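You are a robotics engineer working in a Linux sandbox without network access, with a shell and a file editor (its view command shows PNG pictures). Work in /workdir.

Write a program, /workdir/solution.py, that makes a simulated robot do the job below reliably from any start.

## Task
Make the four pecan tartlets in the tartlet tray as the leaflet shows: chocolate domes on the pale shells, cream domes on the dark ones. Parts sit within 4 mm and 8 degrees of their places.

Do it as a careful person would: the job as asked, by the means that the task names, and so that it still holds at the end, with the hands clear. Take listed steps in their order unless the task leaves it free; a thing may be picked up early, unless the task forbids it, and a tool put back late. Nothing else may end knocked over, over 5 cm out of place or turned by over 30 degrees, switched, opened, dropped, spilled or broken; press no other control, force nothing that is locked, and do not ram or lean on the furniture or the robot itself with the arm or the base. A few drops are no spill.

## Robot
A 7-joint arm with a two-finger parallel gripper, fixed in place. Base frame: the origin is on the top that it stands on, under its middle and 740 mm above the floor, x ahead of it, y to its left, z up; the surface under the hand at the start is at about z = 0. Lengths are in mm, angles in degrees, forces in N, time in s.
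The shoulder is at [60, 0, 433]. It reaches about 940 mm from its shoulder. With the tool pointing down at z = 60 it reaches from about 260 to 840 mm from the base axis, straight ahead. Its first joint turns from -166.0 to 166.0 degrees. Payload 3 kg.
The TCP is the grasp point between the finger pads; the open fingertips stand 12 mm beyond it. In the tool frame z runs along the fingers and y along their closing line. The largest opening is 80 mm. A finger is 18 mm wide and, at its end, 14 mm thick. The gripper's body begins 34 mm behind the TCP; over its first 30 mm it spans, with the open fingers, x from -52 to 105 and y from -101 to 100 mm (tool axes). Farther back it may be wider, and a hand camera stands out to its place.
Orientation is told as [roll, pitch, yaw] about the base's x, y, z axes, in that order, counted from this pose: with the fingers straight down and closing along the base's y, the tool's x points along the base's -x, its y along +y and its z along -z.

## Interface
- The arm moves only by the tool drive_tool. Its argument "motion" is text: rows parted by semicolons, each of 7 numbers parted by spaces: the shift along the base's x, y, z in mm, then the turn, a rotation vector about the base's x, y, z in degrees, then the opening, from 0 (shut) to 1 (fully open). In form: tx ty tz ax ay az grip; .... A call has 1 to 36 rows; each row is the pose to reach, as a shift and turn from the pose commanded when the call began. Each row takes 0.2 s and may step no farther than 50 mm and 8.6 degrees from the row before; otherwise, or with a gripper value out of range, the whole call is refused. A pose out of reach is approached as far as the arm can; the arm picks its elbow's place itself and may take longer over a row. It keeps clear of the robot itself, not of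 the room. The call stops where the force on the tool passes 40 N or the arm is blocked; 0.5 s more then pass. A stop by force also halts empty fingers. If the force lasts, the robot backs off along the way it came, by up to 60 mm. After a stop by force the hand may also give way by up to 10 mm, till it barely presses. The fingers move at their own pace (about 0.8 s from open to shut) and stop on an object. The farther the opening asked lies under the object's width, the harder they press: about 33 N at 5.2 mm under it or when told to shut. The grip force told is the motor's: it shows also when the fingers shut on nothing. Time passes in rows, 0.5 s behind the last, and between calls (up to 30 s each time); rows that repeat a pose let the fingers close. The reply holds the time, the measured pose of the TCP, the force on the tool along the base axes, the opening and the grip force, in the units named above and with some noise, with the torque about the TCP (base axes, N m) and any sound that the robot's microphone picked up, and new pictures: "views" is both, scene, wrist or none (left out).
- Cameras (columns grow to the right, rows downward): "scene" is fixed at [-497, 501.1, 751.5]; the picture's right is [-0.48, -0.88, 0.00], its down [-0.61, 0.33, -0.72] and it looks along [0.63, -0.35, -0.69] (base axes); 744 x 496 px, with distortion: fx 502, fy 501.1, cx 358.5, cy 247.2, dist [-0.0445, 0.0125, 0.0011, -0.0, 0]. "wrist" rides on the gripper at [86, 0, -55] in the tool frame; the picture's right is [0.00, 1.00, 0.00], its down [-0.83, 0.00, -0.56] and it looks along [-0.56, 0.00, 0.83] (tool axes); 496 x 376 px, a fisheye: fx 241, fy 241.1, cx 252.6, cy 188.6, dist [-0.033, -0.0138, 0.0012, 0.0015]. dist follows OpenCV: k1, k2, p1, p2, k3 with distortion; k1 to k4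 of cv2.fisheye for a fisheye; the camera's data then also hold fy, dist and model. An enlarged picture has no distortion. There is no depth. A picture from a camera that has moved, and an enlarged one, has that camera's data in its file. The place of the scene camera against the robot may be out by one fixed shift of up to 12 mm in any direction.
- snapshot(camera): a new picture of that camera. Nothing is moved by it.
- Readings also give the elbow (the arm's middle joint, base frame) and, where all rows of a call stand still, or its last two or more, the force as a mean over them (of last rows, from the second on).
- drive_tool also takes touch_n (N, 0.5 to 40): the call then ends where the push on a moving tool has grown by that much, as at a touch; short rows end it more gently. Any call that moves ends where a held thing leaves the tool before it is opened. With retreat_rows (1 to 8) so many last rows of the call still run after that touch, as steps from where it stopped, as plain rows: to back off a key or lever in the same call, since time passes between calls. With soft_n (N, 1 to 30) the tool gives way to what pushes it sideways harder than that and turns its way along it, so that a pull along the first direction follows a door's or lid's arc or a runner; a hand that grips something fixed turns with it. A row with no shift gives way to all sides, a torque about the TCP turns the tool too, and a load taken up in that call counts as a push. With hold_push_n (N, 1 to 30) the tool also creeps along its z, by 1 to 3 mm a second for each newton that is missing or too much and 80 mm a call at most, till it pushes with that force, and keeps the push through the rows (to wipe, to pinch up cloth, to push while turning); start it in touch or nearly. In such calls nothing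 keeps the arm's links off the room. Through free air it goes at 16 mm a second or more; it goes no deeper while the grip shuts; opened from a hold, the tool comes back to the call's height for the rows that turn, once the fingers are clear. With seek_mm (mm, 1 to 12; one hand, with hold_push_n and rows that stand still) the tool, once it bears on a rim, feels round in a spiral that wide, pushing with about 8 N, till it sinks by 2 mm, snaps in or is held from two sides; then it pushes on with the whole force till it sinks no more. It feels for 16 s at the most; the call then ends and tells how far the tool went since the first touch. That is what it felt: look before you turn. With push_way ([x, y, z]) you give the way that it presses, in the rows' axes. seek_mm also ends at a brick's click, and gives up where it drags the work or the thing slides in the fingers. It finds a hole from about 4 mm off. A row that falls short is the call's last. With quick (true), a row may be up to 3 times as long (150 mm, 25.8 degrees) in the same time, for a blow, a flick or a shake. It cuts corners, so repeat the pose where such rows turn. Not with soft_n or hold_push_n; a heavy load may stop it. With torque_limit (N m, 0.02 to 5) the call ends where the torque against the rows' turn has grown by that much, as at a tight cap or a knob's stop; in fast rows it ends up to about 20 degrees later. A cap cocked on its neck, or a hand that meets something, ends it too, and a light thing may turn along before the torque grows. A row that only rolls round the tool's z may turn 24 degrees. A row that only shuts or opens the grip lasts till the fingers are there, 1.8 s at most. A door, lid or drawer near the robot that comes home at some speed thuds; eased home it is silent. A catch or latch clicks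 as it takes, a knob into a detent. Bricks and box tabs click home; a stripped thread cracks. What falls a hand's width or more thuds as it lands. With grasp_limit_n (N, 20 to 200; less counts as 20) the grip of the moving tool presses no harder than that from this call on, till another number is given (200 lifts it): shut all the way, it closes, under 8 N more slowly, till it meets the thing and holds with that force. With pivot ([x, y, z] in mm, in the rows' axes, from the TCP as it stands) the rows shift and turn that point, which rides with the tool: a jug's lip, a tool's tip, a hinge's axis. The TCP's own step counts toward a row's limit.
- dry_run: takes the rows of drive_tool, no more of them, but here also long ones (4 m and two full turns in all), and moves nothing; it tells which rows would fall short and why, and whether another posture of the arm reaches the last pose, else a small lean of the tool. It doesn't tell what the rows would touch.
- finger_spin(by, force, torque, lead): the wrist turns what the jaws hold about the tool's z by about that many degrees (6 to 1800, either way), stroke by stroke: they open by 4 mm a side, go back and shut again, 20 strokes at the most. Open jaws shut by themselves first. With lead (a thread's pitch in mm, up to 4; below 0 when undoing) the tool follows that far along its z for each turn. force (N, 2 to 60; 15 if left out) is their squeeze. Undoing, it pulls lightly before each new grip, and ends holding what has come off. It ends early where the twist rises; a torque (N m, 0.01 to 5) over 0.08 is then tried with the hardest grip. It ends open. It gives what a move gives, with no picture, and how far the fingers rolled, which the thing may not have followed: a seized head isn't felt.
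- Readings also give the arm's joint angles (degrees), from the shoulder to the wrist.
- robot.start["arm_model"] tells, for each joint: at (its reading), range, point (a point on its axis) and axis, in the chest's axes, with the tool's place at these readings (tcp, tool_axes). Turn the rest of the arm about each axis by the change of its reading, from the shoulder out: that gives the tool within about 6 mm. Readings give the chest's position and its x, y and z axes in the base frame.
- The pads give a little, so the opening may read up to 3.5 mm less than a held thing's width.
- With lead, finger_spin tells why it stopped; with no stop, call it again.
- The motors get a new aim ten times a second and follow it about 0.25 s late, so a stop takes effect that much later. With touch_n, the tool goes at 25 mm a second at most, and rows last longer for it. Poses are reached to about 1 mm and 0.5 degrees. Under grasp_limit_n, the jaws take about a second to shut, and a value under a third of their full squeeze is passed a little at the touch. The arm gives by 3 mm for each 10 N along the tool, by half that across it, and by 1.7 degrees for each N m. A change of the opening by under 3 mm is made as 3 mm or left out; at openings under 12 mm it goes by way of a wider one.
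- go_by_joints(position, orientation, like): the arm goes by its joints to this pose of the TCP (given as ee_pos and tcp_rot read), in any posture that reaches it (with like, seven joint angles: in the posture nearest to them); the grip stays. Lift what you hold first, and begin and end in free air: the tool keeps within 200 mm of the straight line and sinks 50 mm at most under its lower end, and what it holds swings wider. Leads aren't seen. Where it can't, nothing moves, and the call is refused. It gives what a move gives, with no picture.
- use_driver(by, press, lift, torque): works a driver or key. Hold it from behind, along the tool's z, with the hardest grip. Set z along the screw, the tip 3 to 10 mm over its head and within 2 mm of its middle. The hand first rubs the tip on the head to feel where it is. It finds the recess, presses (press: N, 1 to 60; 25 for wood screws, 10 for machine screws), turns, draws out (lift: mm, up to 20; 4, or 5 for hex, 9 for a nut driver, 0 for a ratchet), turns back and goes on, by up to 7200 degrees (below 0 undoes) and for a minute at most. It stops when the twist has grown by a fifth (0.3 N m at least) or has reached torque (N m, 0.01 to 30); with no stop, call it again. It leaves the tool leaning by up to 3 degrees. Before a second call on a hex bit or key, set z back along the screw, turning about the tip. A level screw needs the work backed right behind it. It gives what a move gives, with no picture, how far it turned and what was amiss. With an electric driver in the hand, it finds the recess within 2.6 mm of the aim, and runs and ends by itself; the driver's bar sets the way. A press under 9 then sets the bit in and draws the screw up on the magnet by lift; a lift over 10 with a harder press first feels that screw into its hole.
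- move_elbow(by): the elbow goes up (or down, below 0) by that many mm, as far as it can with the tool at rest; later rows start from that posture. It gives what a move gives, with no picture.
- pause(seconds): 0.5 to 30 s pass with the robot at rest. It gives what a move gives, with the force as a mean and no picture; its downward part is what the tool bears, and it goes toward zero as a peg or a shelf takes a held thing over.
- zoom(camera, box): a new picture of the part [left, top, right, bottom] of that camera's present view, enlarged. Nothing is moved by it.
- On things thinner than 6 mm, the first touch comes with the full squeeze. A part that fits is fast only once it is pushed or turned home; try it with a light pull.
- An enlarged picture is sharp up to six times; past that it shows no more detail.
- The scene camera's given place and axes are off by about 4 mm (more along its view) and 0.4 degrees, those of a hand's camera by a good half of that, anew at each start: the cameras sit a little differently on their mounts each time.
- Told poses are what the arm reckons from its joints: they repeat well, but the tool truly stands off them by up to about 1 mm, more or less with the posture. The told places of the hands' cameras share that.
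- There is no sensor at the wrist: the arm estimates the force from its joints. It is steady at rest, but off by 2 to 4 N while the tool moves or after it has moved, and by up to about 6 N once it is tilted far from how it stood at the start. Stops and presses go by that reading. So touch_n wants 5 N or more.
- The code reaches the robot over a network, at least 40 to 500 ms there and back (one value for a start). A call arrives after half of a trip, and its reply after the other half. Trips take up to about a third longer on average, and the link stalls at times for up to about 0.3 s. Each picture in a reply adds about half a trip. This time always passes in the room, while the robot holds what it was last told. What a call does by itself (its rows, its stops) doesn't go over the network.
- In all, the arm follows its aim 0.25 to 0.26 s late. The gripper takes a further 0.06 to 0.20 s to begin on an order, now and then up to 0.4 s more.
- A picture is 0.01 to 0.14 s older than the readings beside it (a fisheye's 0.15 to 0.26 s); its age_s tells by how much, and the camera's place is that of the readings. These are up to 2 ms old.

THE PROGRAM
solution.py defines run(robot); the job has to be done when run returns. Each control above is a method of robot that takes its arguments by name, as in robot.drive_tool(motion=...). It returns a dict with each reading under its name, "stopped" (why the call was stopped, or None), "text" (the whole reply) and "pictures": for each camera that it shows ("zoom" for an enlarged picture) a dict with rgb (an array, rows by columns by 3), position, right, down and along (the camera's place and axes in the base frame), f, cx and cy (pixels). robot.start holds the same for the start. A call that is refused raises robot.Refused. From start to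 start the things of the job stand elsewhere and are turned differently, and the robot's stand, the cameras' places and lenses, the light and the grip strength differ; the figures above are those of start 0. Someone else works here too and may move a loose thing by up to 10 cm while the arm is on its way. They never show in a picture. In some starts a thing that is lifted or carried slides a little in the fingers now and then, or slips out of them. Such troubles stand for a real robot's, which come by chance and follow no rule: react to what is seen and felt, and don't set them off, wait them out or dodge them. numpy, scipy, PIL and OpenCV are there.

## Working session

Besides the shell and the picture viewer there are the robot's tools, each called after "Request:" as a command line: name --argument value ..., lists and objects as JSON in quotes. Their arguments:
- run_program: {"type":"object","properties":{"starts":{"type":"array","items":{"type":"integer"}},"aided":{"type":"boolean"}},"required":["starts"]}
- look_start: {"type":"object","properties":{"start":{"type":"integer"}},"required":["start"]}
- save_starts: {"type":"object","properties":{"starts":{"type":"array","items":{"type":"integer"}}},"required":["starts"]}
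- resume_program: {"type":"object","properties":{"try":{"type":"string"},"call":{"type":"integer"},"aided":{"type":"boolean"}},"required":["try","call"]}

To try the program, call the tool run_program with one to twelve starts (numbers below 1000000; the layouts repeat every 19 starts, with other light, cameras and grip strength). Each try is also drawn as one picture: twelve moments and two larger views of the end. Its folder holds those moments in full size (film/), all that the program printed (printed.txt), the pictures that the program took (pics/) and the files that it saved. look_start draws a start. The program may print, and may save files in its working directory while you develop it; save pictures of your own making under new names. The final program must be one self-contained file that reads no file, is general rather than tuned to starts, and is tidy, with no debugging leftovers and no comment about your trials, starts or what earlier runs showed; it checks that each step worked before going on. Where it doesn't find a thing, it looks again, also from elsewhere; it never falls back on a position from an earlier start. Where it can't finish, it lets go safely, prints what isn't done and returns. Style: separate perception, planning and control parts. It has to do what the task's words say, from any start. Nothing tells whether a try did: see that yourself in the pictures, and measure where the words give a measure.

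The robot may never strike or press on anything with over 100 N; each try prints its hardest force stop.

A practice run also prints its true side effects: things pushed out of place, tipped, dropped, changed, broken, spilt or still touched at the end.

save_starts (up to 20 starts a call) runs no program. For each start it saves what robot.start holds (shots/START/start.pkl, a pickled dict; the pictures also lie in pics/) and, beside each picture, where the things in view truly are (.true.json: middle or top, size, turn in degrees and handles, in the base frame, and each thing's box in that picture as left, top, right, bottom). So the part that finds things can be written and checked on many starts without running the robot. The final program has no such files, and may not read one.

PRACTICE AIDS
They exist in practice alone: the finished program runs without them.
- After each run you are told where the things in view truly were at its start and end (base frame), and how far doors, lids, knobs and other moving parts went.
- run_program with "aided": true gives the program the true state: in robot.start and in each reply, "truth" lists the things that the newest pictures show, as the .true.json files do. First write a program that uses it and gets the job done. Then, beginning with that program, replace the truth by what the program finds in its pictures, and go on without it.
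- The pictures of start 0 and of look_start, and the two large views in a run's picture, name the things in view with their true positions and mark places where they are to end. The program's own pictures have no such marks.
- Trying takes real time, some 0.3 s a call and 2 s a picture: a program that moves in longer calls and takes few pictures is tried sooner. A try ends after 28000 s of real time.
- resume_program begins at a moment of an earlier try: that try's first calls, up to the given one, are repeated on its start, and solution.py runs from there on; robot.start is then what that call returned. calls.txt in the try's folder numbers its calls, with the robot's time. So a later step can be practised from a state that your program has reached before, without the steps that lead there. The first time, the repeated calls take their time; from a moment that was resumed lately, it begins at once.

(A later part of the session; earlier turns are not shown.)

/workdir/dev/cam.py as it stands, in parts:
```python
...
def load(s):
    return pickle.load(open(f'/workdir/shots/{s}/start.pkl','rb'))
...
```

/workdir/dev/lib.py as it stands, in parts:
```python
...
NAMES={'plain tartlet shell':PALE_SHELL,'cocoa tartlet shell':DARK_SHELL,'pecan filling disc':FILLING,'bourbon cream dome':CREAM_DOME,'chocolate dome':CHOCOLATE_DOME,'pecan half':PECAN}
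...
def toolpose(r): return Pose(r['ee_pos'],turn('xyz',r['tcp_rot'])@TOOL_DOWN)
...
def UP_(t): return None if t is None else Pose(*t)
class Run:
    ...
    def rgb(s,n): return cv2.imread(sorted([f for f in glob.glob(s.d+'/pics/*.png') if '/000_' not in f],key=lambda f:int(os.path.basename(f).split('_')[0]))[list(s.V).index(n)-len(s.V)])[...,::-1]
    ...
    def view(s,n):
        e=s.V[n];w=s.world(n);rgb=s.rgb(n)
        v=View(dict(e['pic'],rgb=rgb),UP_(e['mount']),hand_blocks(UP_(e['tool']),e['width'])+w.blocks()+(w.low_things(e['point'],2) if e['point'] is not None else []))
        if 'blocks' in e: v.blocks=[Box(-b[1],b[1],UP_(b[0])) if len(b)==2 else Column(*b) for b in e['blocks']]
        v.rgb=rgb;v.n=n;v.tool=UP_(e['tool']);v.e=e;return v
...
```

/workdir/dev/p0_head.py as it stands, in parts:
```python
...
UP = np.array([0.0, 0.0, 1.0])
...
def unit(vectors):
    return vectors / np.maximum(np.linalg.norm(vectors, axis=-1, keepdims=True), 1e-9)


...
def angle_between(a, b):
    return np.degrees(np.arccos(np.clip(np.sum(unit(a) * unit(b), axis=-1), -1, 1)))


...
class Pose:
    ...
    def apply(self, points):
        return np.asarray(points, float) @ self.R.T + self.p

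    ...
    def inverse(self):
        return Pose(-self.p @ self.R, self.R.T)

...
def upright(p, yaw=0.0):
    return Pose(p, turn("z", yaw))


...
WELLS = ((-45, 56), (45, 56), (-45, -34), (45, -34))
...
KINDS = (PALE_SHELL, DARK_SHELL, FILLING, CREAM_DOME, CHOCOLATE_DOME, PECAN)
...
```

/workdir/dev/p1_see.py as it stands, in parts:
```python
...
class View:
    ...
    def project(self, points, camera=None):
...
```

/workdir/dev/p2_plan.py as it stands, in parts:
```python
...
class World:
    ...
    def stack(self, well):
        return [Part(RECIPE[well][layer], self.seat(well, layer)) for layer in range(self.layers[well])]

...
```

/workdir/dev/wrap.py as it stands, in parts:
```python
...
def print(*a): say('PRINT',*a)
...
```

```bash
cd /workdir; ls runs/047_start101 runs/047_start101/film | head -40; cat dev/t_acc.py; cat dev/t_err.py; cat dev/lib.py
```

```text
runs/047_start101:
calls.txt
film
film.png
pics
printed.txt
solution.py

runs/047_start101/film:
00_0s.png
01_40s.png
02_64s.png
03_102s.png
04_142s.png
05_201s.png
06_253s.png
07_349s.png
08_481s.png
09_626s.png
10_694s.png
11_806s.png
from lib import *
import re
A=[]
for d in sorted(sum([glob.glob('/workdir/runs/%s*/log.txt'%a) for a in sys.argv[1:]],[])):
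    L=[l for l in open(d) if '] inspect' in l and ' off ' in l]
    last={};first={}
    for l in L:
        m=re.search(r'off \[(.*?)\].*?(pale shell|dark shell|filling disc|cream dome|chocolate dome|pecan half) \((.*?)\)',l)
        key=(m[2],m[3]);o=np.array(m[1].split(),float)[:2];last.setdefault(key,[]).append(o)
    log=pickle.load(open(d.replace('.txt','.pkl'),'rb'));TT=[e['truth'] for e in log if e['t']=='view' and e['truth']][::-1]
    if not TT: continue
    t=next(t for T in TT for t in T if t['name']=='tartlet tray');F=upright([*t['centre'][:2],0],t['yaw'])
    for w in WELLS:
        for k in RECIPE[w]:
            c=F.apply([*w,k.seat+k.shape.height/2]);t=next((t for T in TT[:6] for t in T if NAMES.get(t['name']) is k and np.linalg.norm(t['centre']-c)<8),None)
            ms=last.get((k.name,'%d, %d'%w))
            if t and ms: A.append((k.name,*((t['centre']-c)[:2]@F.R[:2,:2]),*ms[-1],*ms[0]))
for k in KINDS:
    x=np.array([a[1:] for a in A if a[0]==k.name]);e=x[:,2:4]-x[:,:2];m=np.linalg.norm(x[:,2:4],axis=1);f=np.linalg.norm(x[:,4:6],axis=1)
    print('%-15s n %d meas-true sd'%(k.name,len(x)),e.std(0).round(2).tolist(),'mean',e.mean(0).round(2).tolist(),'max %.1f'%np.linalg.norm(e,axis=1).max(),'| final meas pct',np.percentile(m,[50,90,99]),'first',np.percentile(f,[50,90,99]),'n>2.4: %d'%(m>2.4).sum(),'true max %.1f'%np.linalg.norm(x[:,:2],axis=1).max())
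from lib import *
A=[];B=[];C=[]
for d in sorted(sum([glob.glob('/workdir/runs/%s*/log.pkl'%a) for a in sys.argv[1:]],[])):
    log=pickle.load(open(d,'rb'));TT=[e['truth'] for e in log if e['t']=='view' and e['truth']][::-1]
    if not TT: continue
    t=next(t for T in TT for t in T if t['name']=='tartlet tray');F=upright([*t['centre'][:2],0],t['yaw'])
    for w in WELLS:
        prev=None
        for L in range(4):
            k=RECIPE[w][L];c=F.apply([*w,k.seat+k.shape.height/2])
            t=next((t for T in TT[:6] for t in T if NAMES.get(t['name']) is k and np.linalg.norm(t['centre']-c)<8),None)
            if t is None: break
            e=(t['centre']-c)[:2];A.append((k.name,np.linalg.norm(e),0 if prev is None else np.linalg.norm(e-prev),*(e@F.R[:2,:2]),d.split('/')[-2],w));prev=e
for k in KINDS:
    x=np.array([a[1:5] for a in A if a[0]==k.name],float)
    print('%-15s n %d tray rms %.2f max %.1f | parent rms %.2f max %.1f | mean'%(k.name,len(x),np.sqrt((x[:,0]**2).mean()),x[:,0].max(),np.sqrt((x[:,1]**2).mean()),x[:,1].max()),x[:,2:].mean(0).round(2).tolist())
for a in sorted(A,key=lambda a:-max(a[1:3]))[:10]: print(a[0],'%.1f %.1f'%a[1:3],*a[5:])
import sys,glob,os,pickle,json,time
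_src=''.join(open(f).read() for f in sorted(glob.glob('/workdir/dev/p[0-3]_*.py')))
exec(compile(_src,'sol','exec'),globals())
NAMES={'plain tartlet shell':PALE_SHELL,'cocoa tartlet shell':DARK_SHELL,'pecan filling disc':FILLING,'bourbon cream dome':CREAM_DOME,'chocolate dome':CHOCOLATE_DOME,'pecan half':PECAN}
np.set_printoptions(precision=1,suppress=True,linewidth=200)
def toolpose(r): return Pose(r['ee_pos'],turn('xyz',r['tcp_rot'])@TOOL_DOWN)
def alltruth(replies):
    T=[]
    for r in replies:
        for t in r.get('truth',[]):
            if not any(a['name']==t['name'] and np.linalg.norm(np.subtract(a['centre'],t['centre']))<5 for a in T): T.append(t)
    return T
def UP_(t): return None if t is None else Pose(*t)
class Run:
    def __init__(s,d):
        s.d=sorted(glob.glob('/workdir/runs/'+d+'*'))[0] if not os.path.isdir(d) else d
        s.log=pickle.load(open(s.d+'/log.pkl','rb'));s.V={e['n']:e for e in s.log if e['t']=='view'};s.fits=[e for e in s.log if e['t']=='fit']
    def rgb(s,n): return cv2.imread(sorted([f for f in glob.glob(s.d+'/pics/*.png') if '/000_' not in f],key=lambda f:int(os.path.basename(f).split('_')[0]))[list(s.V).index(n)-len(s.V)])[...,::-1]
    def world(s,n):
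        e=s.V[n];w=World();w.tray=UP_(e['tray']);w.leaflet=UP_(e['leaflet']);w.layers=dict(zip(RECIPE,e['layers'].values()));K={k.name:k for k in KINDS}
        w.loose=[Part(K[k],UP_(p)) for k,p in e['loose']];return w
    def view(s,n):
        e=s.V[n];w=s.world(n);rgb=s.rgb(n)
        v=View(dict(e['pic'],rgb=rgb),UP_(e['mount']),hand_blocks(UP_(e['tool']),e['width'])+w.blocks()+(w.low_things(e['point'],2) if e['point'] is not None else []))
        if 'blocks' in e: v.blocks=[Box(-b[1],b[1],UP_(b[0])) if len(b)==2 else Column(*b) for b in e['blocks']]
        v.rgb=rgb;v.n=n;v.tool=UP_(e['tool']);v.e=e;return v
def overlay(v,shape,pose,span=1.5,size=330,label=''):
    k=size/v.rgb.shape[1];im=cv2.resize(v.rgb,None,fx=k,fy=k,interpolation=cv2.INTER_AREA if k<1 else cv2.INTER_CUBIC).copy()
    e=Edges(v,shape,pose,span)
    if e.count:
        ok=(np.abs(e.offsets(pose))<0.3+2*e.blur)&(e.strength>0.2)
        for p,f,o in zip(v.project(pose.apply(e.points)),e.found,ok):
            cv2.circle(im,tuple(np.int32((p+.5)*k*8)),7,(0,255,0) if o else (255,0,255),-1,cv2.LINE_AA,3)
    cv2.putText(im,'%d %s'%(v.n,label),(3,13),0,0.42,(255,0,0),1)
    out=np.zeros((size,size,3),np.uint8);out[:im.shape[0],:im.shape[1]]=im[:size,:size];return out
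def sheet(ims,cols=4,out='/tmp/a.png'):
    ims=list(ims);ims+=[0*ims[0]]*(-len(ims)%cols)
    cv2.imwrite(out,np.vstack([np.hstack(ims[i:i+cols]) for i in range(0,len(ims),cols)])[...,::-1])

def shape_of(R,f):
    k={k.name:k for k in KINDS}[f['kind'][0]]
    if f['who']=='watch_load': return k.shape
    return shape_against(k,R.world(f['views'][-1]).backdrops(UP_(f['guess']).apply(k.shape.height/2*UP)))
```

View /workdir/runs/047_start101/film.png

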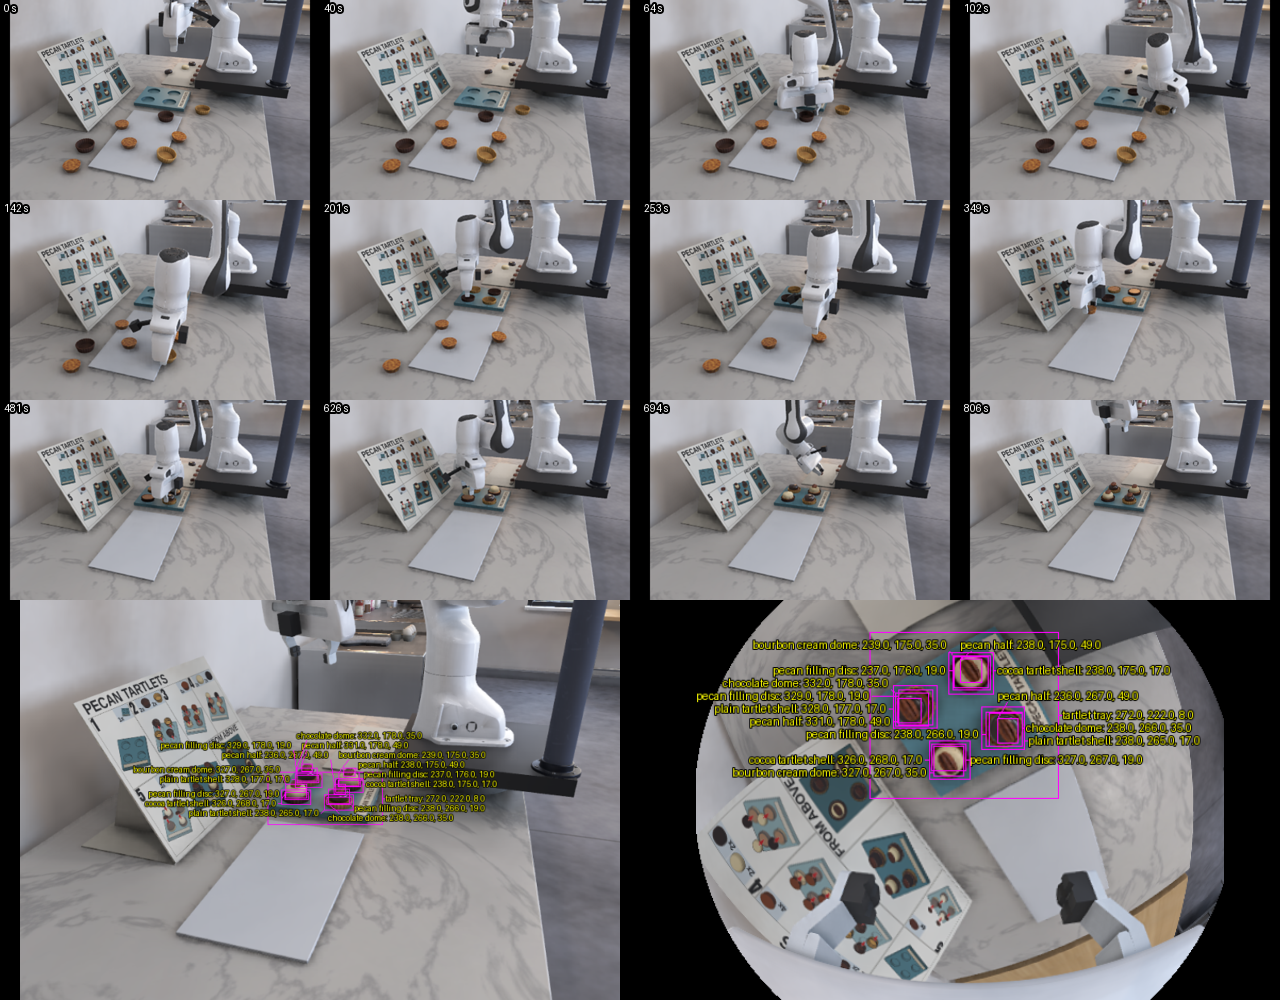

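```bash
cd /workdir/dev; cat > t_dome.py <<'E'
from lib import *
A=[]
def tr(e,kind,p,r=12):
    T=[t for t in e['truth'] or [] if NAMES.get(t['name']) is kind and np.linalg.norm(t['centre']-p)<r]
    return T[0] if T else None
K={k.name:k for k in KINDS}
for d in sorted(sum([glob.glob('/workdir/runs/%s*/log.pkl'%a) for a in sys.argv[1:]],[])):
    log=pickle.load(open(d,'rb'))
    for i,e in enumerate(log):
        if e['t']=='view' and e['load'] and 'check_tray' in e['stack'] and 'bring' in e['stack'] and e['truth']:
            kind=K[e['load'][0]];h=kind.shape.height/2*UP
            tool=UP_(e['tool']);est=(tool@UP_(e['load'][1]));t=tr(e,kind,est.apply(h))
            if not t: continue
            calls=[];j=i+1
            while j<len(log) and log[j]['t']!='view':
                if log[j]['t']=='call': calls.append(log[j])
                j+=1
            if j>=len(log) or 'inspect' not in log[j]['stack']: continue
            dr=[c for c in calls if c['k']=='drive_tool'];k=next((n for n,c in enumerate(dr) if 'touch_n' in c['kw']),None)
            if k is None: continue
            rel=toolpose(dr[k]['r']);held=rel@tool.inverse()
            t2=tr(log[j],kind,held.apply(t['centre']))
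            if not t2: continue
            tt=next(x for x in log[j]['truth'] if x['name']=='tartlet tray');F=upright([*tt['centre'][:2],0],tt['yaw'])
            w=min(WELLS,key=lambda w:np.linalg.norm(F.apply([*w,0])[:2]-t2['centre'][:2]));seat=F.apply([*w,kind.seat+h[2]])
            X=unit(rel.R[:,0]*[1,1,0]);G=np.array([X,np.cross(UP,X),UP])
            lean=np.degrees(np.arcsin(rel.R[2,0]))
            A.append((kind.name,d.split('/')[-2],e['n'],lean,t.get('tilt') or 0,est.tilt,*(G@(t['centre']-est.apply(h))),*(G@(held.apply(t['centre'])-seat)),*(G@(t2['centre']-held.apply(t['centre']))),*(G@(t2['centre']-seat))))
pickle.dump(A,open('/tmp/dome.pkl','wb'))
for k in KINDS:
    x=np.array([a[3:] for a in A if a[0]==k.name],float)
    print(k.name,len(x),'lean',np.percentile(x[:,0],[5,50,95]),'tilt',np.percentile(x[:,1],[50,90,100]))
    for n,s in(('true-est in hand',3),('at release - seat',6),('moved after',9),('final',12)): print('   %-18s mean'%n,x[:,s:s+3].mean(0).round(2).tolist(),'sd',x[:,s:s+3].std(0).round(2).tolist())
for a in sorted([a for a in A if 'dome' in a[0]],key=lambda a:-np.hypot(*a[-3:-1]))[:25]: print(a[0][:5],a[1],a[2],'lean %.0f tilt %.0f/%.0f'%a[3:6],np.array(a[6:9]),np.array(a[9:12]),np.array(a[12:15]),np.array(a[15:17]))
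E
python t_dome.py 041 042 043 044 046
```

```text
pale shell 86 lean [-18.6  -8.1  12.4] tilt [0. 1. 3.]
   true-est in hand   mean [-0.71, 0.32, -0.88] sd [0.6, 0.68, 0.52]
   at release - seat  mean [-0.89, -0.0, 0.4] sd [0.7, 0.62, 0.66]
   moved after        mean [0.08, 0.1, -0.4] sd [0.6, 0.59, 0.66]
   final              mean [-0.81, 0.1, 0.0] sd [0.69, 0.67, 0.0]
dark shell 86 lean [-22.1  -7.9  31.8] tilt [0. 0. 2.]
   true-est in hand   mean [-0.28, 0.25, -0.6] sd [0.63, 0.5, 0.5]
   at release - seat  mean [-0.45, 0.0, 0.71] sd [0.75, 0.62, 0.59]
   moved after        mean [-0.01, 0.03, -0.71] sd [0.54, 0.58, 0.59]
   final              mean [-0.46, 0.04, 0.0] sd [0.75, 0.7, 0.0]
filling disc 172 lean [-22.1  -8.   11.9] tilt [0. 1. 3.]
   true-est in hand   mean [0.82, 0.38, -0.45] sd [0.69, 0.68, 0.59]
   at release - seat  mean [0.31, 0.09, 6.11] sd [0.93, 0.81, 0.74]
   moved after        mean [-0.26, -0.05, -6.11] sd [0.65, 0.58, 0.74]
   final              mean [0.05, 0.05, 0.0] sd [0.95, 0.87, 0.0]
cream dome 90 lean [-21.8  -6.4  37.5] tilt [0. 1. 3.]
   true-est in hand   mean [0.49, 0.35, -0.15] sd [0.76, 0.7, 0.55]
   at release - seat  mean [0.28, 0.2, 1.15] sd [1.04, 0.8, 0.78]
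   moved after        mean [-0.08, -0.03, -1.15] sd [0.59, 0.56, 0.78]
   final              mean [0.2, 0.17, 0.0] sd [1.16, 0.94, 0.0]
chocolate dome 96 lean [-15.3  -7.7  19.4] tilt [ 0.   6.5 22. ]
   true-est in hand   mean [0.68, 0.37, -0.13] sd [0.98, 0.68, 0.65]
   at release - seat  mean [0.23, 0.03, 1.26] sd [1.42, 0.79, 0.99]
   moved after        mean [-0.17, -0.05, -1.26] sd [0.57, 0.63, 0.99]
   final              mean [0.05, -0.01, 0.0] sd [1.5, 0.93, 0.0]
pecan half 136 lean [-22.    0.3  44.4] tilt [0. 0. 9.]
   true-est in hand   mean [0.19, 0.18, -0.33] sd [0.65, 0.56, 0.49]
   at release - seat  mean [-0.09, -0.01, 0.63] sd [1.09, 0.93, 0.56]
   moved after        mean [-0.09, 0.04, -0.63] sd [0.5, 0.56, 0.56]
   final              mean [-0.18, 0.03, 0.0] sd [1.14, 0.97, 0.0]
choco 042_start35 372 lean -14 tilt 10/7 [-1.   0.2 -0.8] [-2.7  1.9  1.8] [-0.8  1.2 -1.8] [-3.5  3. ]
choco 043_start54 419 lean -14 tilt 10/7 [-0.3  0.6 -1.4] [-2.2  1.2  1.3] [-1.4  0.9 -1.3] [-3.6  2. ]
choco 046_start61 456 lean -19 tilt 4/4 [2.1 0.1 0.4] [ 4.4 -1.2  3.3] [-0.6  0.8 -3.3] [ 3.8 -0.4]
choco 046_start61 419 lean 8 tilt 4/1 [ 2.8 -0.   1.7] [ 3.3 -1.4  3.1] [ 0.1 -0.2 -3.1] [ 3.4 -1.6]
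choco 043_start41 403 lean 42 tilt 22/2 [-4.   1.  -2.3] [-4.3  0.1 -0.4] [ 0.7 -1.3  0.4] [-3.5 -1.3]
cream 046_start74 520 lean -7 tilt 0/2 [ 0.6  1.4 -1. ] [-2.5  2.2  0.2] [-0.5 -0.6 -0.2] [-3.   1.7]
choco 042_start35 486 lean -15 tilt 0/1 [-0.6 -0.8 -0. ] [-1.6  0.3  0.9] [-1.1  1.7 -0.9] [-2.6  2. ]
cream 044_start55 507 lean -8 tilt 0/2 [ 0.6 -0.3  0.2] [1.2 1.4 1.5] [ 0.8  0.9 -1.5] [2.  2.3]
choco 042_start29 376 lean -0 tilt 1/1 [1.4 0.9 0.4] [ 2.9 -0.4  1.3] [-0.  -0.4 -1.3] [ 2.9 -0.8]
choco 043_start45 366 lean -9 tilt 1/2 [ 0.6  0.2 -0.2] [ 2.1 -0.1  0.8] [ 0.7  1.1 -0.8] [2.8 1. ]
cream 042_start38 433 lean -8 tilt 0/2 [ 1.2  1.  -0.2] [2.4 2.  1.1] [-0.5  0.3 -1.1] [1.8 2.2]
choco 041_start23 388 lean 8 tilt 8/5 [1.8 0.5 1.8] [1.6 0.9 4.7] [ 1.2 -1.4 -4.7] [ 2.9 -0.5]
choco 042_start35 410 lean -15 tilt 0/1 [-0.1 -0.3 -0.9] [-1.8 -0.2  0. ] [-0.9  1.1 -0. ] [-2.7  1. ]
choco 042_start35 448 lean -15 tilt 0/1 [-0.6  0.  -0.4] [-2.3  0.3  0.3] [-0.4  0.7 -0.3] [-2.7  1. ]
choco 042_start33 417 lean -14 tilt 1/1 [-0.2 -0.2 -1.2] [ 0.1 -1.5  0.2] [-0.4 -1.2 -0.2] [-0.3 -2.8]
choco 042_start32 382 lean -7 tilt 3/5 [ 0.2 -0.7  0. ] [-1.4 -0.3  2.4] [-1.3 -0.4 -2.4] [-2.7 -0.7]
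choco 043_start44 397 lean 12 tilt 0/4 [ 1.6 -0.3  0.1] [ 3.  -0.3  2.3] [-0.3  0.2 -2.3] [ 2.8 -0.1]
cream 043_start54 547 lean -7 tilt 0/3 [ 0.9  0.7 -0.1] [-1.3  0.6  1.7] [-1.3 -0.3 -1.7] [-2.6  0.3]
cream 044_start55 365 lean -22 tilt 0/1 [ 1.2 -0.3 -0.7] [1.4 1.6 0.1] [-0.2  0.6 -0.1] [1.2 2.2]
choco 046_start58 376 lean -7 tilt 3/4 [1.9 1.1 0.4] [3.5 0.6 3.2] [-1.  -0.3 -3.2] [2.5 0.4]
cream 046_start82 476 lean -1 tilt 0/0 [ 1.4 -0.5 -1. ] [-1.2  0.3 -0.2] [-1.2 -0.5  0.2] [-2.4 -0.2]
cream 043_start42 347 lean -10 tilt 0/2 [ 0.6 -0.2 -0.9] [ 1.7 -0.3  0.4] [ 0.6  1.1 -0.4] [2.3 0.9]
cream 046_start61 349 lean -10 tilt 0/5 [1.7 0.7 0.5] [2.4 0.9 3.1] [-0.1 -0.  -3.1] [2.3 0.9]
choco 042_start30 374 lean -7 tilt 1/2 [0.1 0.4 0.4] [ 1.4 -1.4  1.7] [ 0.4 -0.2 -1.7] [ 1.8 -1.6]
cream 042_start37 348 lean -7 tilt 0/2 [ 0.5  1.2 -0.1] [ 1.2 -0.5  1.5] [ 0.1 -1.5 -1.5] [ 1.2 -2. ]
```

```bash
cd /workdir/dev; python t_acc.py 041 042 043 044 046; grep -E "inspect|PRINT|watch_load|locate" ../runs/042_start35/log.txt | awk -F'[][]' '$2>360 && $2<500' | cut -c1-190; head -c 1500 ../runs/047_start101/calls.txt
```

```text
pale shell      n 86 meas-true sd [0.61, 0.63] mean [-0.44, -0.01] max 2.1 | final meas pct [1.  1.5 1.9] first [1.  1.5 1.9] n>2.4: 0 true max 2.3
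dark shell      n 86 meas-true sd [0.59, 0.62] mean [-0.3, 0.12] max 2.2 | final meas pct [0.7 1.4 1.6] first [0.7 1.4 1.6] n>2.4: 0 true max 2.4
filling disc    n 172 meas-true sd [0.63, 0.64] mean [-0.44, 0.07] max 2.1 | final meas pct [1.  1.9 2.6] first [1.  1.9 2.6] n>2.4: 3 true max 3.2
cream dome      n 86 meas-true sd [0.67, 0.64] mean [-0.55, 0.15] max 2.4 | final meas pct [1.3 2.4 2.8] first [1.4 2.6 3.2] n>2.4: 9 true max 3.4
chocolate dome  n 86 meas-true sd [0.76, 0.61] mean [-0.48, 0.03] max 2.0 | final meas pct [1.5 2.3 2.6] first [1.5 2.5 4.6] n>2.4: 8 true max 3.0
pecan half      n 129 meas-true sd [0.62, 0.58] mean [-0.63, 0.07] max 2.0 | final meas pct [1.2 2.2 2.7] first [1.3 2.2 3.4] n>2.4: 7 true max 3.2
[365] watch_load 1 sup 0.83/0.83 at [359.9 -28.3  39.1] tilt 6.0 d 2.3/6.0 err [ 0.8 -0.2  1.1] T 10  F3.9
[371] watch_load 1 sup 0.90/0.90 at [195.1 168.5  46.9] tilt 7.4 d 0.2/1.6 err [ 1.  -0.1  0.8] T 10  F3.6
[383] inspect 1 sup 0.92/0.92 at [191.5 169.8  27.3] tilt 3.1 d 2.6/3.1 err [-0.2  1.2  1.3] T 0  off [-3.5 -3.6  1.3]  chocolate dome (-45, -34) 
[387] inspect 2 sup 0.82/0.79 at [191.2 170.2  28. ] tilt 4.4 d 3.4/4.4 err [-0.1  1.3  2. ] T 0  off [-3.6 -3.8  2. ]  chocolate dome (-45, -34) 
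[387] PRINT a chocolate dome sits 5.2 mm and 0 degrees off its place
[393] locate 1 sup 1.00/1.00 at [192.6 169.8  30.1] tilt 0.3 d 4.2/0.3 err [0.6 0.8 4.1] T 0  
[396] locate 2 sup 0.88/0.75 at [192.8 169.4  27. ] tilt 0.8 d 1.1/0.8 err [0.8 0.6 1. ] T 0  
[398] locate 3 sup 0.81/0.71 at [192.7 169.3  26.3] tilt 1.4 d 0.4/1.4 err [0.6 0.4 0.3] T 0  
[406] watch_load 1 sup 0.93/0.93 at [192.8 169.9  44.9] tilt 0.8 d 0.4/0.6 err [-0.1  0.8  0.9] T 0  F1.4
[409] watch_load 1 sup 0.89/0.89 at [195.  168.4  44.9] tilt 0.8 d 0.2/0.1 err [0.1 0.3 0.9] T 0  F1.9
[421] inspect 1 sup 1.00/1.00 at [192.3 167.6  27.3] tilt 2.8 d 2.5/2.8 err [-0.5  1.   1.3] T 0  off [-1.2 -2.9  1.3]  chocolate dome (-45, -34) 
[425] inspect 2 sup 1.00/1.00 at [192.1 167.9  28.1] tilt 3.4 d 3.2/3.4 err [-0.4  1.1  2.1] T 0  off [-1.3 -3.1  2.1]  chocolate dome (-45, -34) 
[425] PRINT a chocolate dome sits 3.3 mm and 0 degrees off its place
[431] locate 1 sup 1.00/1.00 at [193.4 167.4  29.9] tilt 0.3 d 4.0/0.3 err [0.4 0.4 3.9] T 0  
[434] locate 2 sup 0.84/0.68 at [193.7 166.9  26.6] tilt 0.8 d 0.8/0.8 err [0.7 0.  0.6] T 0  
[436] locate 3 sup 0.82/0.74 at [193.6 166.9  26.2] tilt 1.1 d 0.3/1.1 err [0.4 0.  0.2] T 0  
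[444] watch_load 1 sup 0.91/0.91 at [193.4 166.2  44.1] tilt 0.9 d 0.3/0.7 err [0.5 0.1 0.1] T 0  F1.2
[447] watch_load 1 sup 0.90/0.90 at [195.4 168.1  45.3] tilt 0.9 d 0.2/0.0 err [ 0.5 -0.   0.3] T 0  F1.1
[459] inspect 1 sup 1.00/1.00 at [192.4 167.7  27.1] tilt 3.0 d 2.3/3.0 err [-0.3  1.1  1.1] T 0  off [-1.4 -2.8  1.1]  chocolate dome (-45, -34) 
[463] inspect 2 sup 1.00/1.00 at [192.4 168.   27.8] tilt 3.3 d 2.8/3.3 err [-0.1  1.1  1.8] T 0  off [-1.5 -3.1  1.8]  chocolate dome (-45, -34) 
[463] PRINT a chocolate dome sits 3.4 mm and 0 degrees off its place
[469] locate 1 sup 1.00/1.00 at [193.6 167.5  30.2] tilt 0.3 d 4.3/0.3 err [0.5 0.5 4.2] T 0  
[472] locate 2 sup 0.85/0.70 at [193.8 167.2  26.6] tilt 0.7 d 0.8/0.7 err [0.9 0.2 0.6] T 0  
[474] locate 3 sup 0.82/0.73 at [193.7 167.1  26.4] tilt 1.1 d 0.5/1.1 err [0.7 0.3 0.4] T 0  
[482] watch_load 1 sup 0.95/0.95 at [193.5 167.7  44.3] tilt 0.8 d 0.3/0.6 err [0.6 0.6 0.3] T 0  F1.6
[485] watch_load 1 sup 0.91/0.91 at [195.4 167.9  45. ] tilt 0.8 d 0.1/0.1 err [0.6 0.8 0. ] T 0  F1.6
[497] inspect 1 sup 1.00/1.00 at [192.9 168.8  27.4] tilt 3.1 d 2.7/3.1 err [0.  1.2 1.4] T 0  off [-2.4 -2.4  1.4]  chocolate dome (-45, -34) 
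1 1.8 s drive_tool
2 4.4 s go_by_joints
3 5.5 s pause
4 5.5 s snapshot
5 7.5 s go_by_joints
6 8.5 s pause
7 8.6 s snapshot
8 10.5 s go_by_joints
9 11.6 s pause
10 11.6 s snapshot
11 13.6 s go_by_joints
12 14.6 s pause
13 14.7 s snapshot
14 16.9 s go_by_joints
15 17.9 s pause
16 17.9 s snapshot
17 19.9 s go_by_joints
18 20.9 s pause
19 21.0 s snapshot
20 29.0 s go_by_joints
21 31.4 s go_by_joints
22 32.4 s pause
23 32.5 s snapshot
24 34.6 s go_by_joints
25 35.6 s pause
26 35.7 s snapshot
27 38.5 s go_by_joints
28 40.0 s go_by_joints
29 41.1 s pause
30 41.1 s snapshot
31 44.0 s go_by_joints
32 45.1 s pause
33 45.1 s snapshot
34 45.3 s snapshot
35 48.0 s go_by_joints
36 49.0 s pause
37 49.1 s snapshot
38 49.1 s zoom
39 52.4 s go_by_joints
40 53.6 s go_by_joints
41 54.7 s pause
42 54.7 s zoom
43 56.2 s drive_tool
44 56.2 s zoom
45 58.9 s drive_tool
46 60.0 s drive_tool
47 61.0 s drive_tool
48 62.0 s drive_tool
49 62.9 s drive_tool
50 64.1 s drive_tool
51 65.8 s drive_tool
52 65.9 s zoom
53 68.0 s go_by_joints
54 69.4 s go_by_joints
55 70.5 s pause
56 70.5 s zoom
57 70.6 s snapshot
58 71.8 s drive_tool
59 75.8 s drive_tool
60 77.0 s drive_tool
61 78.5 s drive_tool
62 79.7 s drive_tool
63 82.3 s go_by_joints
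64 83.3 s pause
65 83.4 s snapshot
66 83.5 s zoom
67 87.4 s go_by_joints
68 89.3 s go_by_joints
69 90.3 s pause
70 90.3 s snapshot
71 90.5 s zoom
72 96.2 s go_by_joints
73 97.3 s pause
74 97.4 s zoom
75 98.8 s drive_tool
76 98.8 s zoom
77 101.5 s drive_tool
78 102.7 s drive_too
```

```bash
cd /workdir/dev; python t_err.py 041 042 043 044 046 | head -6; cat > t_cf.py <<'E'
from lib import *
A=[]
def tr(e,kind,p,r=12):
    T=[t for t in e['truth'] or [] if NAMES.get(t['name']) is kind and np.linalg.norm(t['centre']-p)<r]
    return T[0] if T else None
K={k.name:k for k in KINDS}
for d in sorted(sum([glob.glob('/workdir/runs/%s*/log.pkl'%a) for a in sys.argv[1:]],[])):
    log=pickle.load(open(d,'rb'));V=[e for e in log if e['t']=='view']
    insp=[]
    for n,e in enumerate(V[:-2]):
        if 'check_tray' in e['stack'] and 'inspect' in e['stack']: insp.append(UP_(V[n+1]['tray']))
        if not(e['load'] and 'check_tray' in e['stack'] and 'bring' in e['stack'] and e['truth']): continue
        kind=K[e['load'][0]];h=kind.shape.height/2*UP;nx=V[n+1]
        if 'inspect' not in nx['stack']: continue
        calls=[c for c in log if c['t']=='call' and e['n']<c['n']<nx['n'] and 'touch_n' in c['kw']]
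        if not calls: continue
        rel=toolpose(calls[0]['r']);load=UP_(e['load'][1]);est=(rel@load).apply(h)
        t2=tr(nx,kind,est)
        if not t2: continue
        tt=next(x for x in nx['truth'] if x['name']=='tartlet tray');F=upright([*tt['centre'][:2],0],tt['yaw'])
        w=min(WELLS,key=lambda w:np.linalg.norm(F.apply([*w,0])[:2]-t2['centre'][:2]));W=[*w,0]
        m=n
        while V[m-1]['load']: m-=1
        load0=UP_(V[m]['load'][1]);loads=[UP_(V[k]['load'][1]) for k in range(m,n+1)]
        prev=UP_(e['tray']).apply(W);used=UP_(nx['tray']).apply(W)
        good=[T.apply(W) for T in insp if np.linalg.norm(T.apply(W)-prev)<4] or [prev]
        X=unit(rel.R[:,0]*[1,1,0]);G=np.array([X,np.cross(UP,X)])
        A.append(dict(kind=kind.name,run=d.split('/')[-2],n=e['n'],G=G,F=F,true=np.array(t2['centre']),seat=F.apply(W),est=est,est0=(rel@load0).apply(h),est1=(rel@loads[1]).apply(h),prev=prev,used=used,mean=np.mean(good,axis=0),rel=rel,
            tilt=angle_between(load.R[:,2],load0.R[:,2]),w=w))
pickle.dump([{k:(v.p,v.R) if isinstance(v,Pose) else v for k,v in a.items()} for a in A],open('/tmp/cf.pkl','wb'))
for k in KINDS[2:]:
    B=[a for a in A if a['kind']==k.name];print(k.name,len(B))
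    for ln,L in(('fit',lambda a:a['est']),('pre',lambda a:a['est0']),('half',lambda a:(a['est']+a['est0'])/2)):
        o=[]
        for tn,T in(('used',lambda a:a['used']),('prev',lambda a:a['prev']),('mean',lambda a:a['mean']),('u/m',lambda a:(a['used']+a['mean'])/2)):
            x=np.array([a['G']@((a['true']-L(a))+(T(a)-a['seat'])) for a in B if np.linalg.norm(a['est']-a['est0'])<4 and a['tilt']<6])
            o.append('%s rms %.2f,%.2f max %.1f'%(tn,*np.sqrt((x**2).mean(0)),np.linalg.norm(x,axis=1).max()))
        print('  ',ln,len(x),' | '.join(o))
E
python t_cf.py 041 042 043 044 046
```

```text
pale shell      n 86 tray rms 1.21 max 2.3 | parent rms 0.00 max 0.0 | mean [0.25, -0.32]
dark shell      n 86 tray rms 1.11 max 2.4 | parent rms 0.00 max 0.0 | mean [0.15, -0.25]
filling disc    n 172 tray rms 1.30 max 3.2 | parent rms 1.10 max 2.2 | mean [0.05, -0.11]
cream dome      n 86 tray rms 1.48 max 3.4 | parent rms 1.14 max 3.2 | mean [-0.04, -0.04]
chocolate dome  n 86 tray rms 1.46 max 3.0 | parent rms 1.47 max 4.2 | mean [0.07, -0.13]
pecan half      n 129 tray rms 1.43 max 3.2 | parent rms 1.29 max 2.8 | mean [0.16, -0.22]
filling disc 172
   fit 170 used rms 0.84,0.70 max 2.3 | prev rms 1.06,1.06 max 4.9 | mean rms 0.96,0.97 max 4.5 | u/m rms 0.83,0.76 max 2.5
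   pre 170 used rms 1.01,0.73 max 2.9 | prev rms 1.04,0.93 max 4.7 | mean rms 0.92,0.84 max 4.2 | u/m rms 0.90,0.69 max 2.7
   half 170 used rms 0.84,0.68 max 2.4 | prev rms 0.97,0.97 max 4.8 | mean rms 0.86,0.88 max 4.3 | u/m rms 0.78,0.69 max 2.3
cream dome 90
   fit 89 used rms 0.84,0.72 max 2.2 | prev rms 0.90,1.02 max 4.4 | mean rms 0.86,0.97 max 4.5 | u/m rms 0.78,0.76 max 2.5
   pre 89 used rms 0.86,0.75 max 2.4 | prev rms 0.85,0.83 max 4.3 | mean rms 0.77,0.76 max 4.5 | u/m rms 0.75,0.65 max 2.5
   half 89 used rms 0.80,0.70 max 2.2 | prev rms 0.83,0.90 max 4.3 | mean rms 0.76,0.84 max 4.5 | u/m rms 0.71,0.67 max 2.5
chocolate dome 96
   fit 89 used rms 1.16,0.70 max 3.0 | prev rms 1.21,0.82 max 3.2 | mean rms 1.12,0.78 max 3.2 | u/m rms 1.11,0.67 max 3.1
   pre 89 used rms 1.00,0.82 max 3.0 | prev rms 1.00,0.77 max 2.5 | mean rms 0.92,0.73 max 2.3 | u/m rms 0.93,0.70 max 2.5
   half 89 used rms 1.03,0.73 max 2.9 | prev rms 1.05,0.77 max 2.8 | mean rms 0.96,0.73 max 2.5 | u/m rms 0.96,0.66 max 2.5
pecan half 136
   fit 133 used rms 0.95,0.66 max 3.0 | prev rms 1.02,0.90 max 4.6 | mean rms 0.94,0.82 max 4.2 | u/m rms 0.91,0.66 max 3.5
   pre 133 used rms 1.01,0.71 max 3.1 | prev rms 1.03,0.89 max 4.8 | mean rms 0.96,0.81 max 4.6 | u/m rms 0.95,0.68 max 3.1
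   half 133 used rms 0.95,0.68 max 2.7 | prev rms 1.00,0.89 max 4.7 | mean rms 0.92,0.81 max 4.4 | u/m rms 0.91,0.65 max 2.9
```

```bash
cd /workdir/dev; cat > t_bias.py <<'E'
from lib import *
A=[];K={k.name:k for k in KINDS}
for d in sorted(sum([glob.glob('/workdir/runs/%s*/log.pkl'%a) for a in sys.argv[1:]],[])):
    log=pickle.load(open(d,'rb'));V={e['n']:e for e in log if e['t']=='view'}
    for f in log:
        if f['t']=='fit' and f['who']=='inspect' and f['truth'] and len(f['views'])==1 and f['support']>.7:
            e=V[f['views'][0]];k=K[f['kind'][0]];T=UP_(e['tray']);mid=UP_(f['pose']).apply(k.shape.height/2*UP)
            tt=next((x for x in e['truth'] if x['name']=='tartlet tray'),None)
            if not tt: continue
            F=upright([*tt['centre'][:2],0],tt['yaw']);tool=UP_(e['tool']);X=unit(tool.R[:,0]*[1,1,0]);G=np.array([X,np.cross(UP,X)])
            w=min(WELLS,key=lambda w:np.linalg.norm(F.apply([*w,0])[:2]-mid[:2]));W=[*w,0]
            ep=mid-f['truth']['centre'];et=T.apply(W)-F.apply(W)
            A.append((d.split('/')[-2],k.name,np.degrees(np.arctan2(X[1],X[0])),*ep[:2],*et[:2],*(G@ep),*(G@et),tt['yaw']))
x=np.array([a[2:] for a in A]);print(len(x),'tray yaw',np.percentile(x[:,-1],[0,50,100]))
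print('yaw bin: n | part base | tray base | part tool | tray tool | diff base | diff tool')
for lo in range(-180,180,45):
    y=x[(x[:,0]>=lo)&(x[:,0]<lo+45)]
    if len(y)>5: m=y[:,1:9].mean(0);print(lo,len(y),*[m[i:i+2].round(2).tolist() for i in(0,2,4,6)],(m[:2]-m[2:4]).round(2).tolist(),(m[4:6]-m[6:8]).round(2).tolist())
R={}
for a in A: R.setdefault(a[0],[]).append(np.subtract(a[3:5],a[5:7]))
m=np.array([np.mean(v,0) for v in R.values()]);print('per run mean',m.mean(0).round(2).tolist(),'sd',m.std(0).round(2).tolist(),'within',np.mean([np.std(v,0) for v in R.values()],0).round(2).tolist())
E
python t_bias.py 041 042 043 044 046
```

```text
798 tray yaw [-141.  -89.   45.]
yaw bin: n | part base | tray base | part tool | tray tool | diff base | diff tool
-180 342 [0.1, 0.71] [-0.17, 0.01] [-0.38, -0.62] [0.16, -0.07] [0.27, 0.7] [-0.54, -0.55]
-135 192 [-0.4, 0.73] [-0.22, 0.06] [-0.49, -0.71] [0.03, -0.23] [-0.18, 0.68] [-0.53, -0.48]
-90 42 [-0.71, 0.37] [-0.11, 0.12] [-0.49, -0.59] [-0.11, 0.02] [-0.6, 0.25] [-0.37, -0.6]
45 21 [0.63, -0.67] [0.06, -0.51] [-0.64, -0.68] [-0.48, -0.11] [0.57, -0.16] [-0.16, -0.57]
90 57 [0.58, -0.2] [0.02, -0.21] [-0.41, -0.54] [-0.22, -0.01] [0.56, 0.01] [-0.19, -0.53]
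135 143 [0.44, 0.43] [-0.06, 0.09] [-0.33, -0.53] [0.1, -0.07] [0.49, 0.35] [-0.43, -0.46]
per run mean [0.18, 0.53] sd [0.35, 0.33] within [0.5, 0.45]
```

```bash
cd /workdir/dev; cat > t_zoom.py <<'E'
from lib import *
for name in sys.argv[1:]:
    R=Run(name);o=[]
    N=list(R.V)
    for a,b in list(zip(N,N[1:])):
        if b==a+1 and 'inspect' in R.V[b]['stack'] and len(o)<8:
            w,z=R.view(a),R.view(b);H,W=z.rgb.shape[:2]
            u,v=np.meshgrid(np.arange(W),np.arange(H));rays=np.stack([(u-z.centre[0])/z.focal[0],(v-z.centre[1])/z.focal[1],np.ones((H,W))],-1)
            P=z.told.apply(200*rays);px=w.project(P,w.told)
            g=lambda im:cv2.GaussianBlur(np.float32(cv2.cvtColor(np.ascontiguousarray(im),cv2.COLOR_RGB2GRAY)),(0,0),1)
            A=cv2.remap(np.float32(cv2.cvtColor(np.ascontiguousarray(w.rgb),cv2.COLOR_RGB2GRAY)),np.float32(px),None,cv2.INTER_CUBIC);B=cv2.GaussianBlur(g(z.rgb),(0,0),3)
            M=np.eye(2,3,dtype=np.float32);cc,M=cv2.findTransformECC(B,cv2.GaussianBlur(A,(0,0),2),M,cv2.MOTION_TRANSLATION,(3,100,1e-6),None,5)
            k=z.focal[0]/w.focal[0];o.append((*M[:,2]/k,k,cc,W,H,*z.centre,*px[H//2,W//2]))
    o=np.array(o);print(name,w.centre,w.size);np.set_printoptions(precision=2);print(o[:4]);print(o[:,:2].mean(0),o[:,:2].std(0))
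E
python t_zoom.py 046_start58 046_start73 043_start44
```

```text
046_start58 [252.6 188.6] [496 376]
[[ -0.63  -0.55   3.58   1.   496.   496.   255.   584.5  250.75  99.43]
 [ -0.51  -0.57   3.59   0.98 496.   496.   250.5  584.6  251.94  99.5 ]
 [ -0.43  -0.53   3.63   0.96 496.   496.   252.8  585.7  251.34 100.21]
 [ -0.56  -0.41   3.63   0.99 496.   496.   252.8  585.7  251.31 100.21]]
[-0.57 -0.58] [0.1 0.1]
046_start73 [252.6 188.6] [496 376]
[[ -0.5   -0.52   3.59   0.97 496.   496.   246.1  584.6  253.1   99.53]
 [ -0.49  -0.52   3.59   0.99 496.   496.   250.5  584.6  251.94  99.49]
 [ -0.57  -0.27   3.63   1.   496.   496.   248.4  585.7  252.53 100.38]
 [ -0.61  -0.6    3.63   0.91 496.   496.   252.8  585.7  251.33 100.32]]
[-0.59 -0.56] [0.07 0.13]
043_start44 [252.6 188.6] [496 376]
[[ -0.56  -0.54   3.59   0.99 496.   496.   255.   580.8  250.74 100.55]
 [ -0.71  -0.58   3.62   0.98 496.   496.   246.1  577.8  253.21 101.76]
 [ -0.62  -0.61   3.59   0.95 496.   496.   255.   580.8  250.76 100.57]
 [ -0.33  -0.04   3.6    0.99 496.   496.   246.1  581.   253.11 100.69]]
[-0.54 -0.56] [0.1  0.21]
```

```bash
cd /workdir; grep -h MOUNT runs/04[1-6]*/log.txt | python -c "
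import sys,numpy as np
x=np.array([eval(l.split('MOUNT')[1]) for l in sys.stdin]);print(len(x),x.mean(0).round(2),x.std(0).round(2))"; cat dev/t_mount.py 2>/dev/null | head -30; ls dev
```

```text
45 [ 0.61  0.49 -0.24 -0.08 -0.    0.06] [1.33 1.6  2.58 0.15 0.12 0.24]
b_draw.py
b_roll.py
base.py
build.sh
cam.py
ed.py
fam.py
kin0.py
kinpart.py
lib.py
mkresume.py
mont.py
old
p0_head.py
p1_see.py
p2_plan.py
p3_job.py
plate.py
shapefit.py
sheet.py
show.py
t.py
t_48.py
t_acc.py
t_back.py
t_bias.py
t_blob.py
t_blob2.py
t_cf.py
t_choc.py
t_d2.py
t_d3.py
t_diag.py
t_dome.py
t_err.py
t_err2.py
t_err3.py
t_f2.py
t_fam.py
t_fit.py
t_force.py
t_grasp.py
t_handeye.py
t_lay.py
t_lay2.py
t_lay3.py
t_leaf.py
t_moved.py
t_pec.py
t_pf.py
t_ph.py
t_plate.py
t_re.py
t_ref.py
t_ref2.py
t_ridge.py
t_roll.py
t_same.py
t_seat.py
t_seat2.py
t_share.py
t_slips.py
t_spot.py
t_stress.py
t_survey.py
t_tip.py
t_tray.py
t_z.py
t_zoom.py
tr.py
tr.sh
wrap.py
x_chaos.py
x_draw.py
x_grip.py
x_grip2.py
x_grip3.py
x_grip4.py
x_len.py
x_ref.py
x_res.py
x_slant.py
x_tip.py
```

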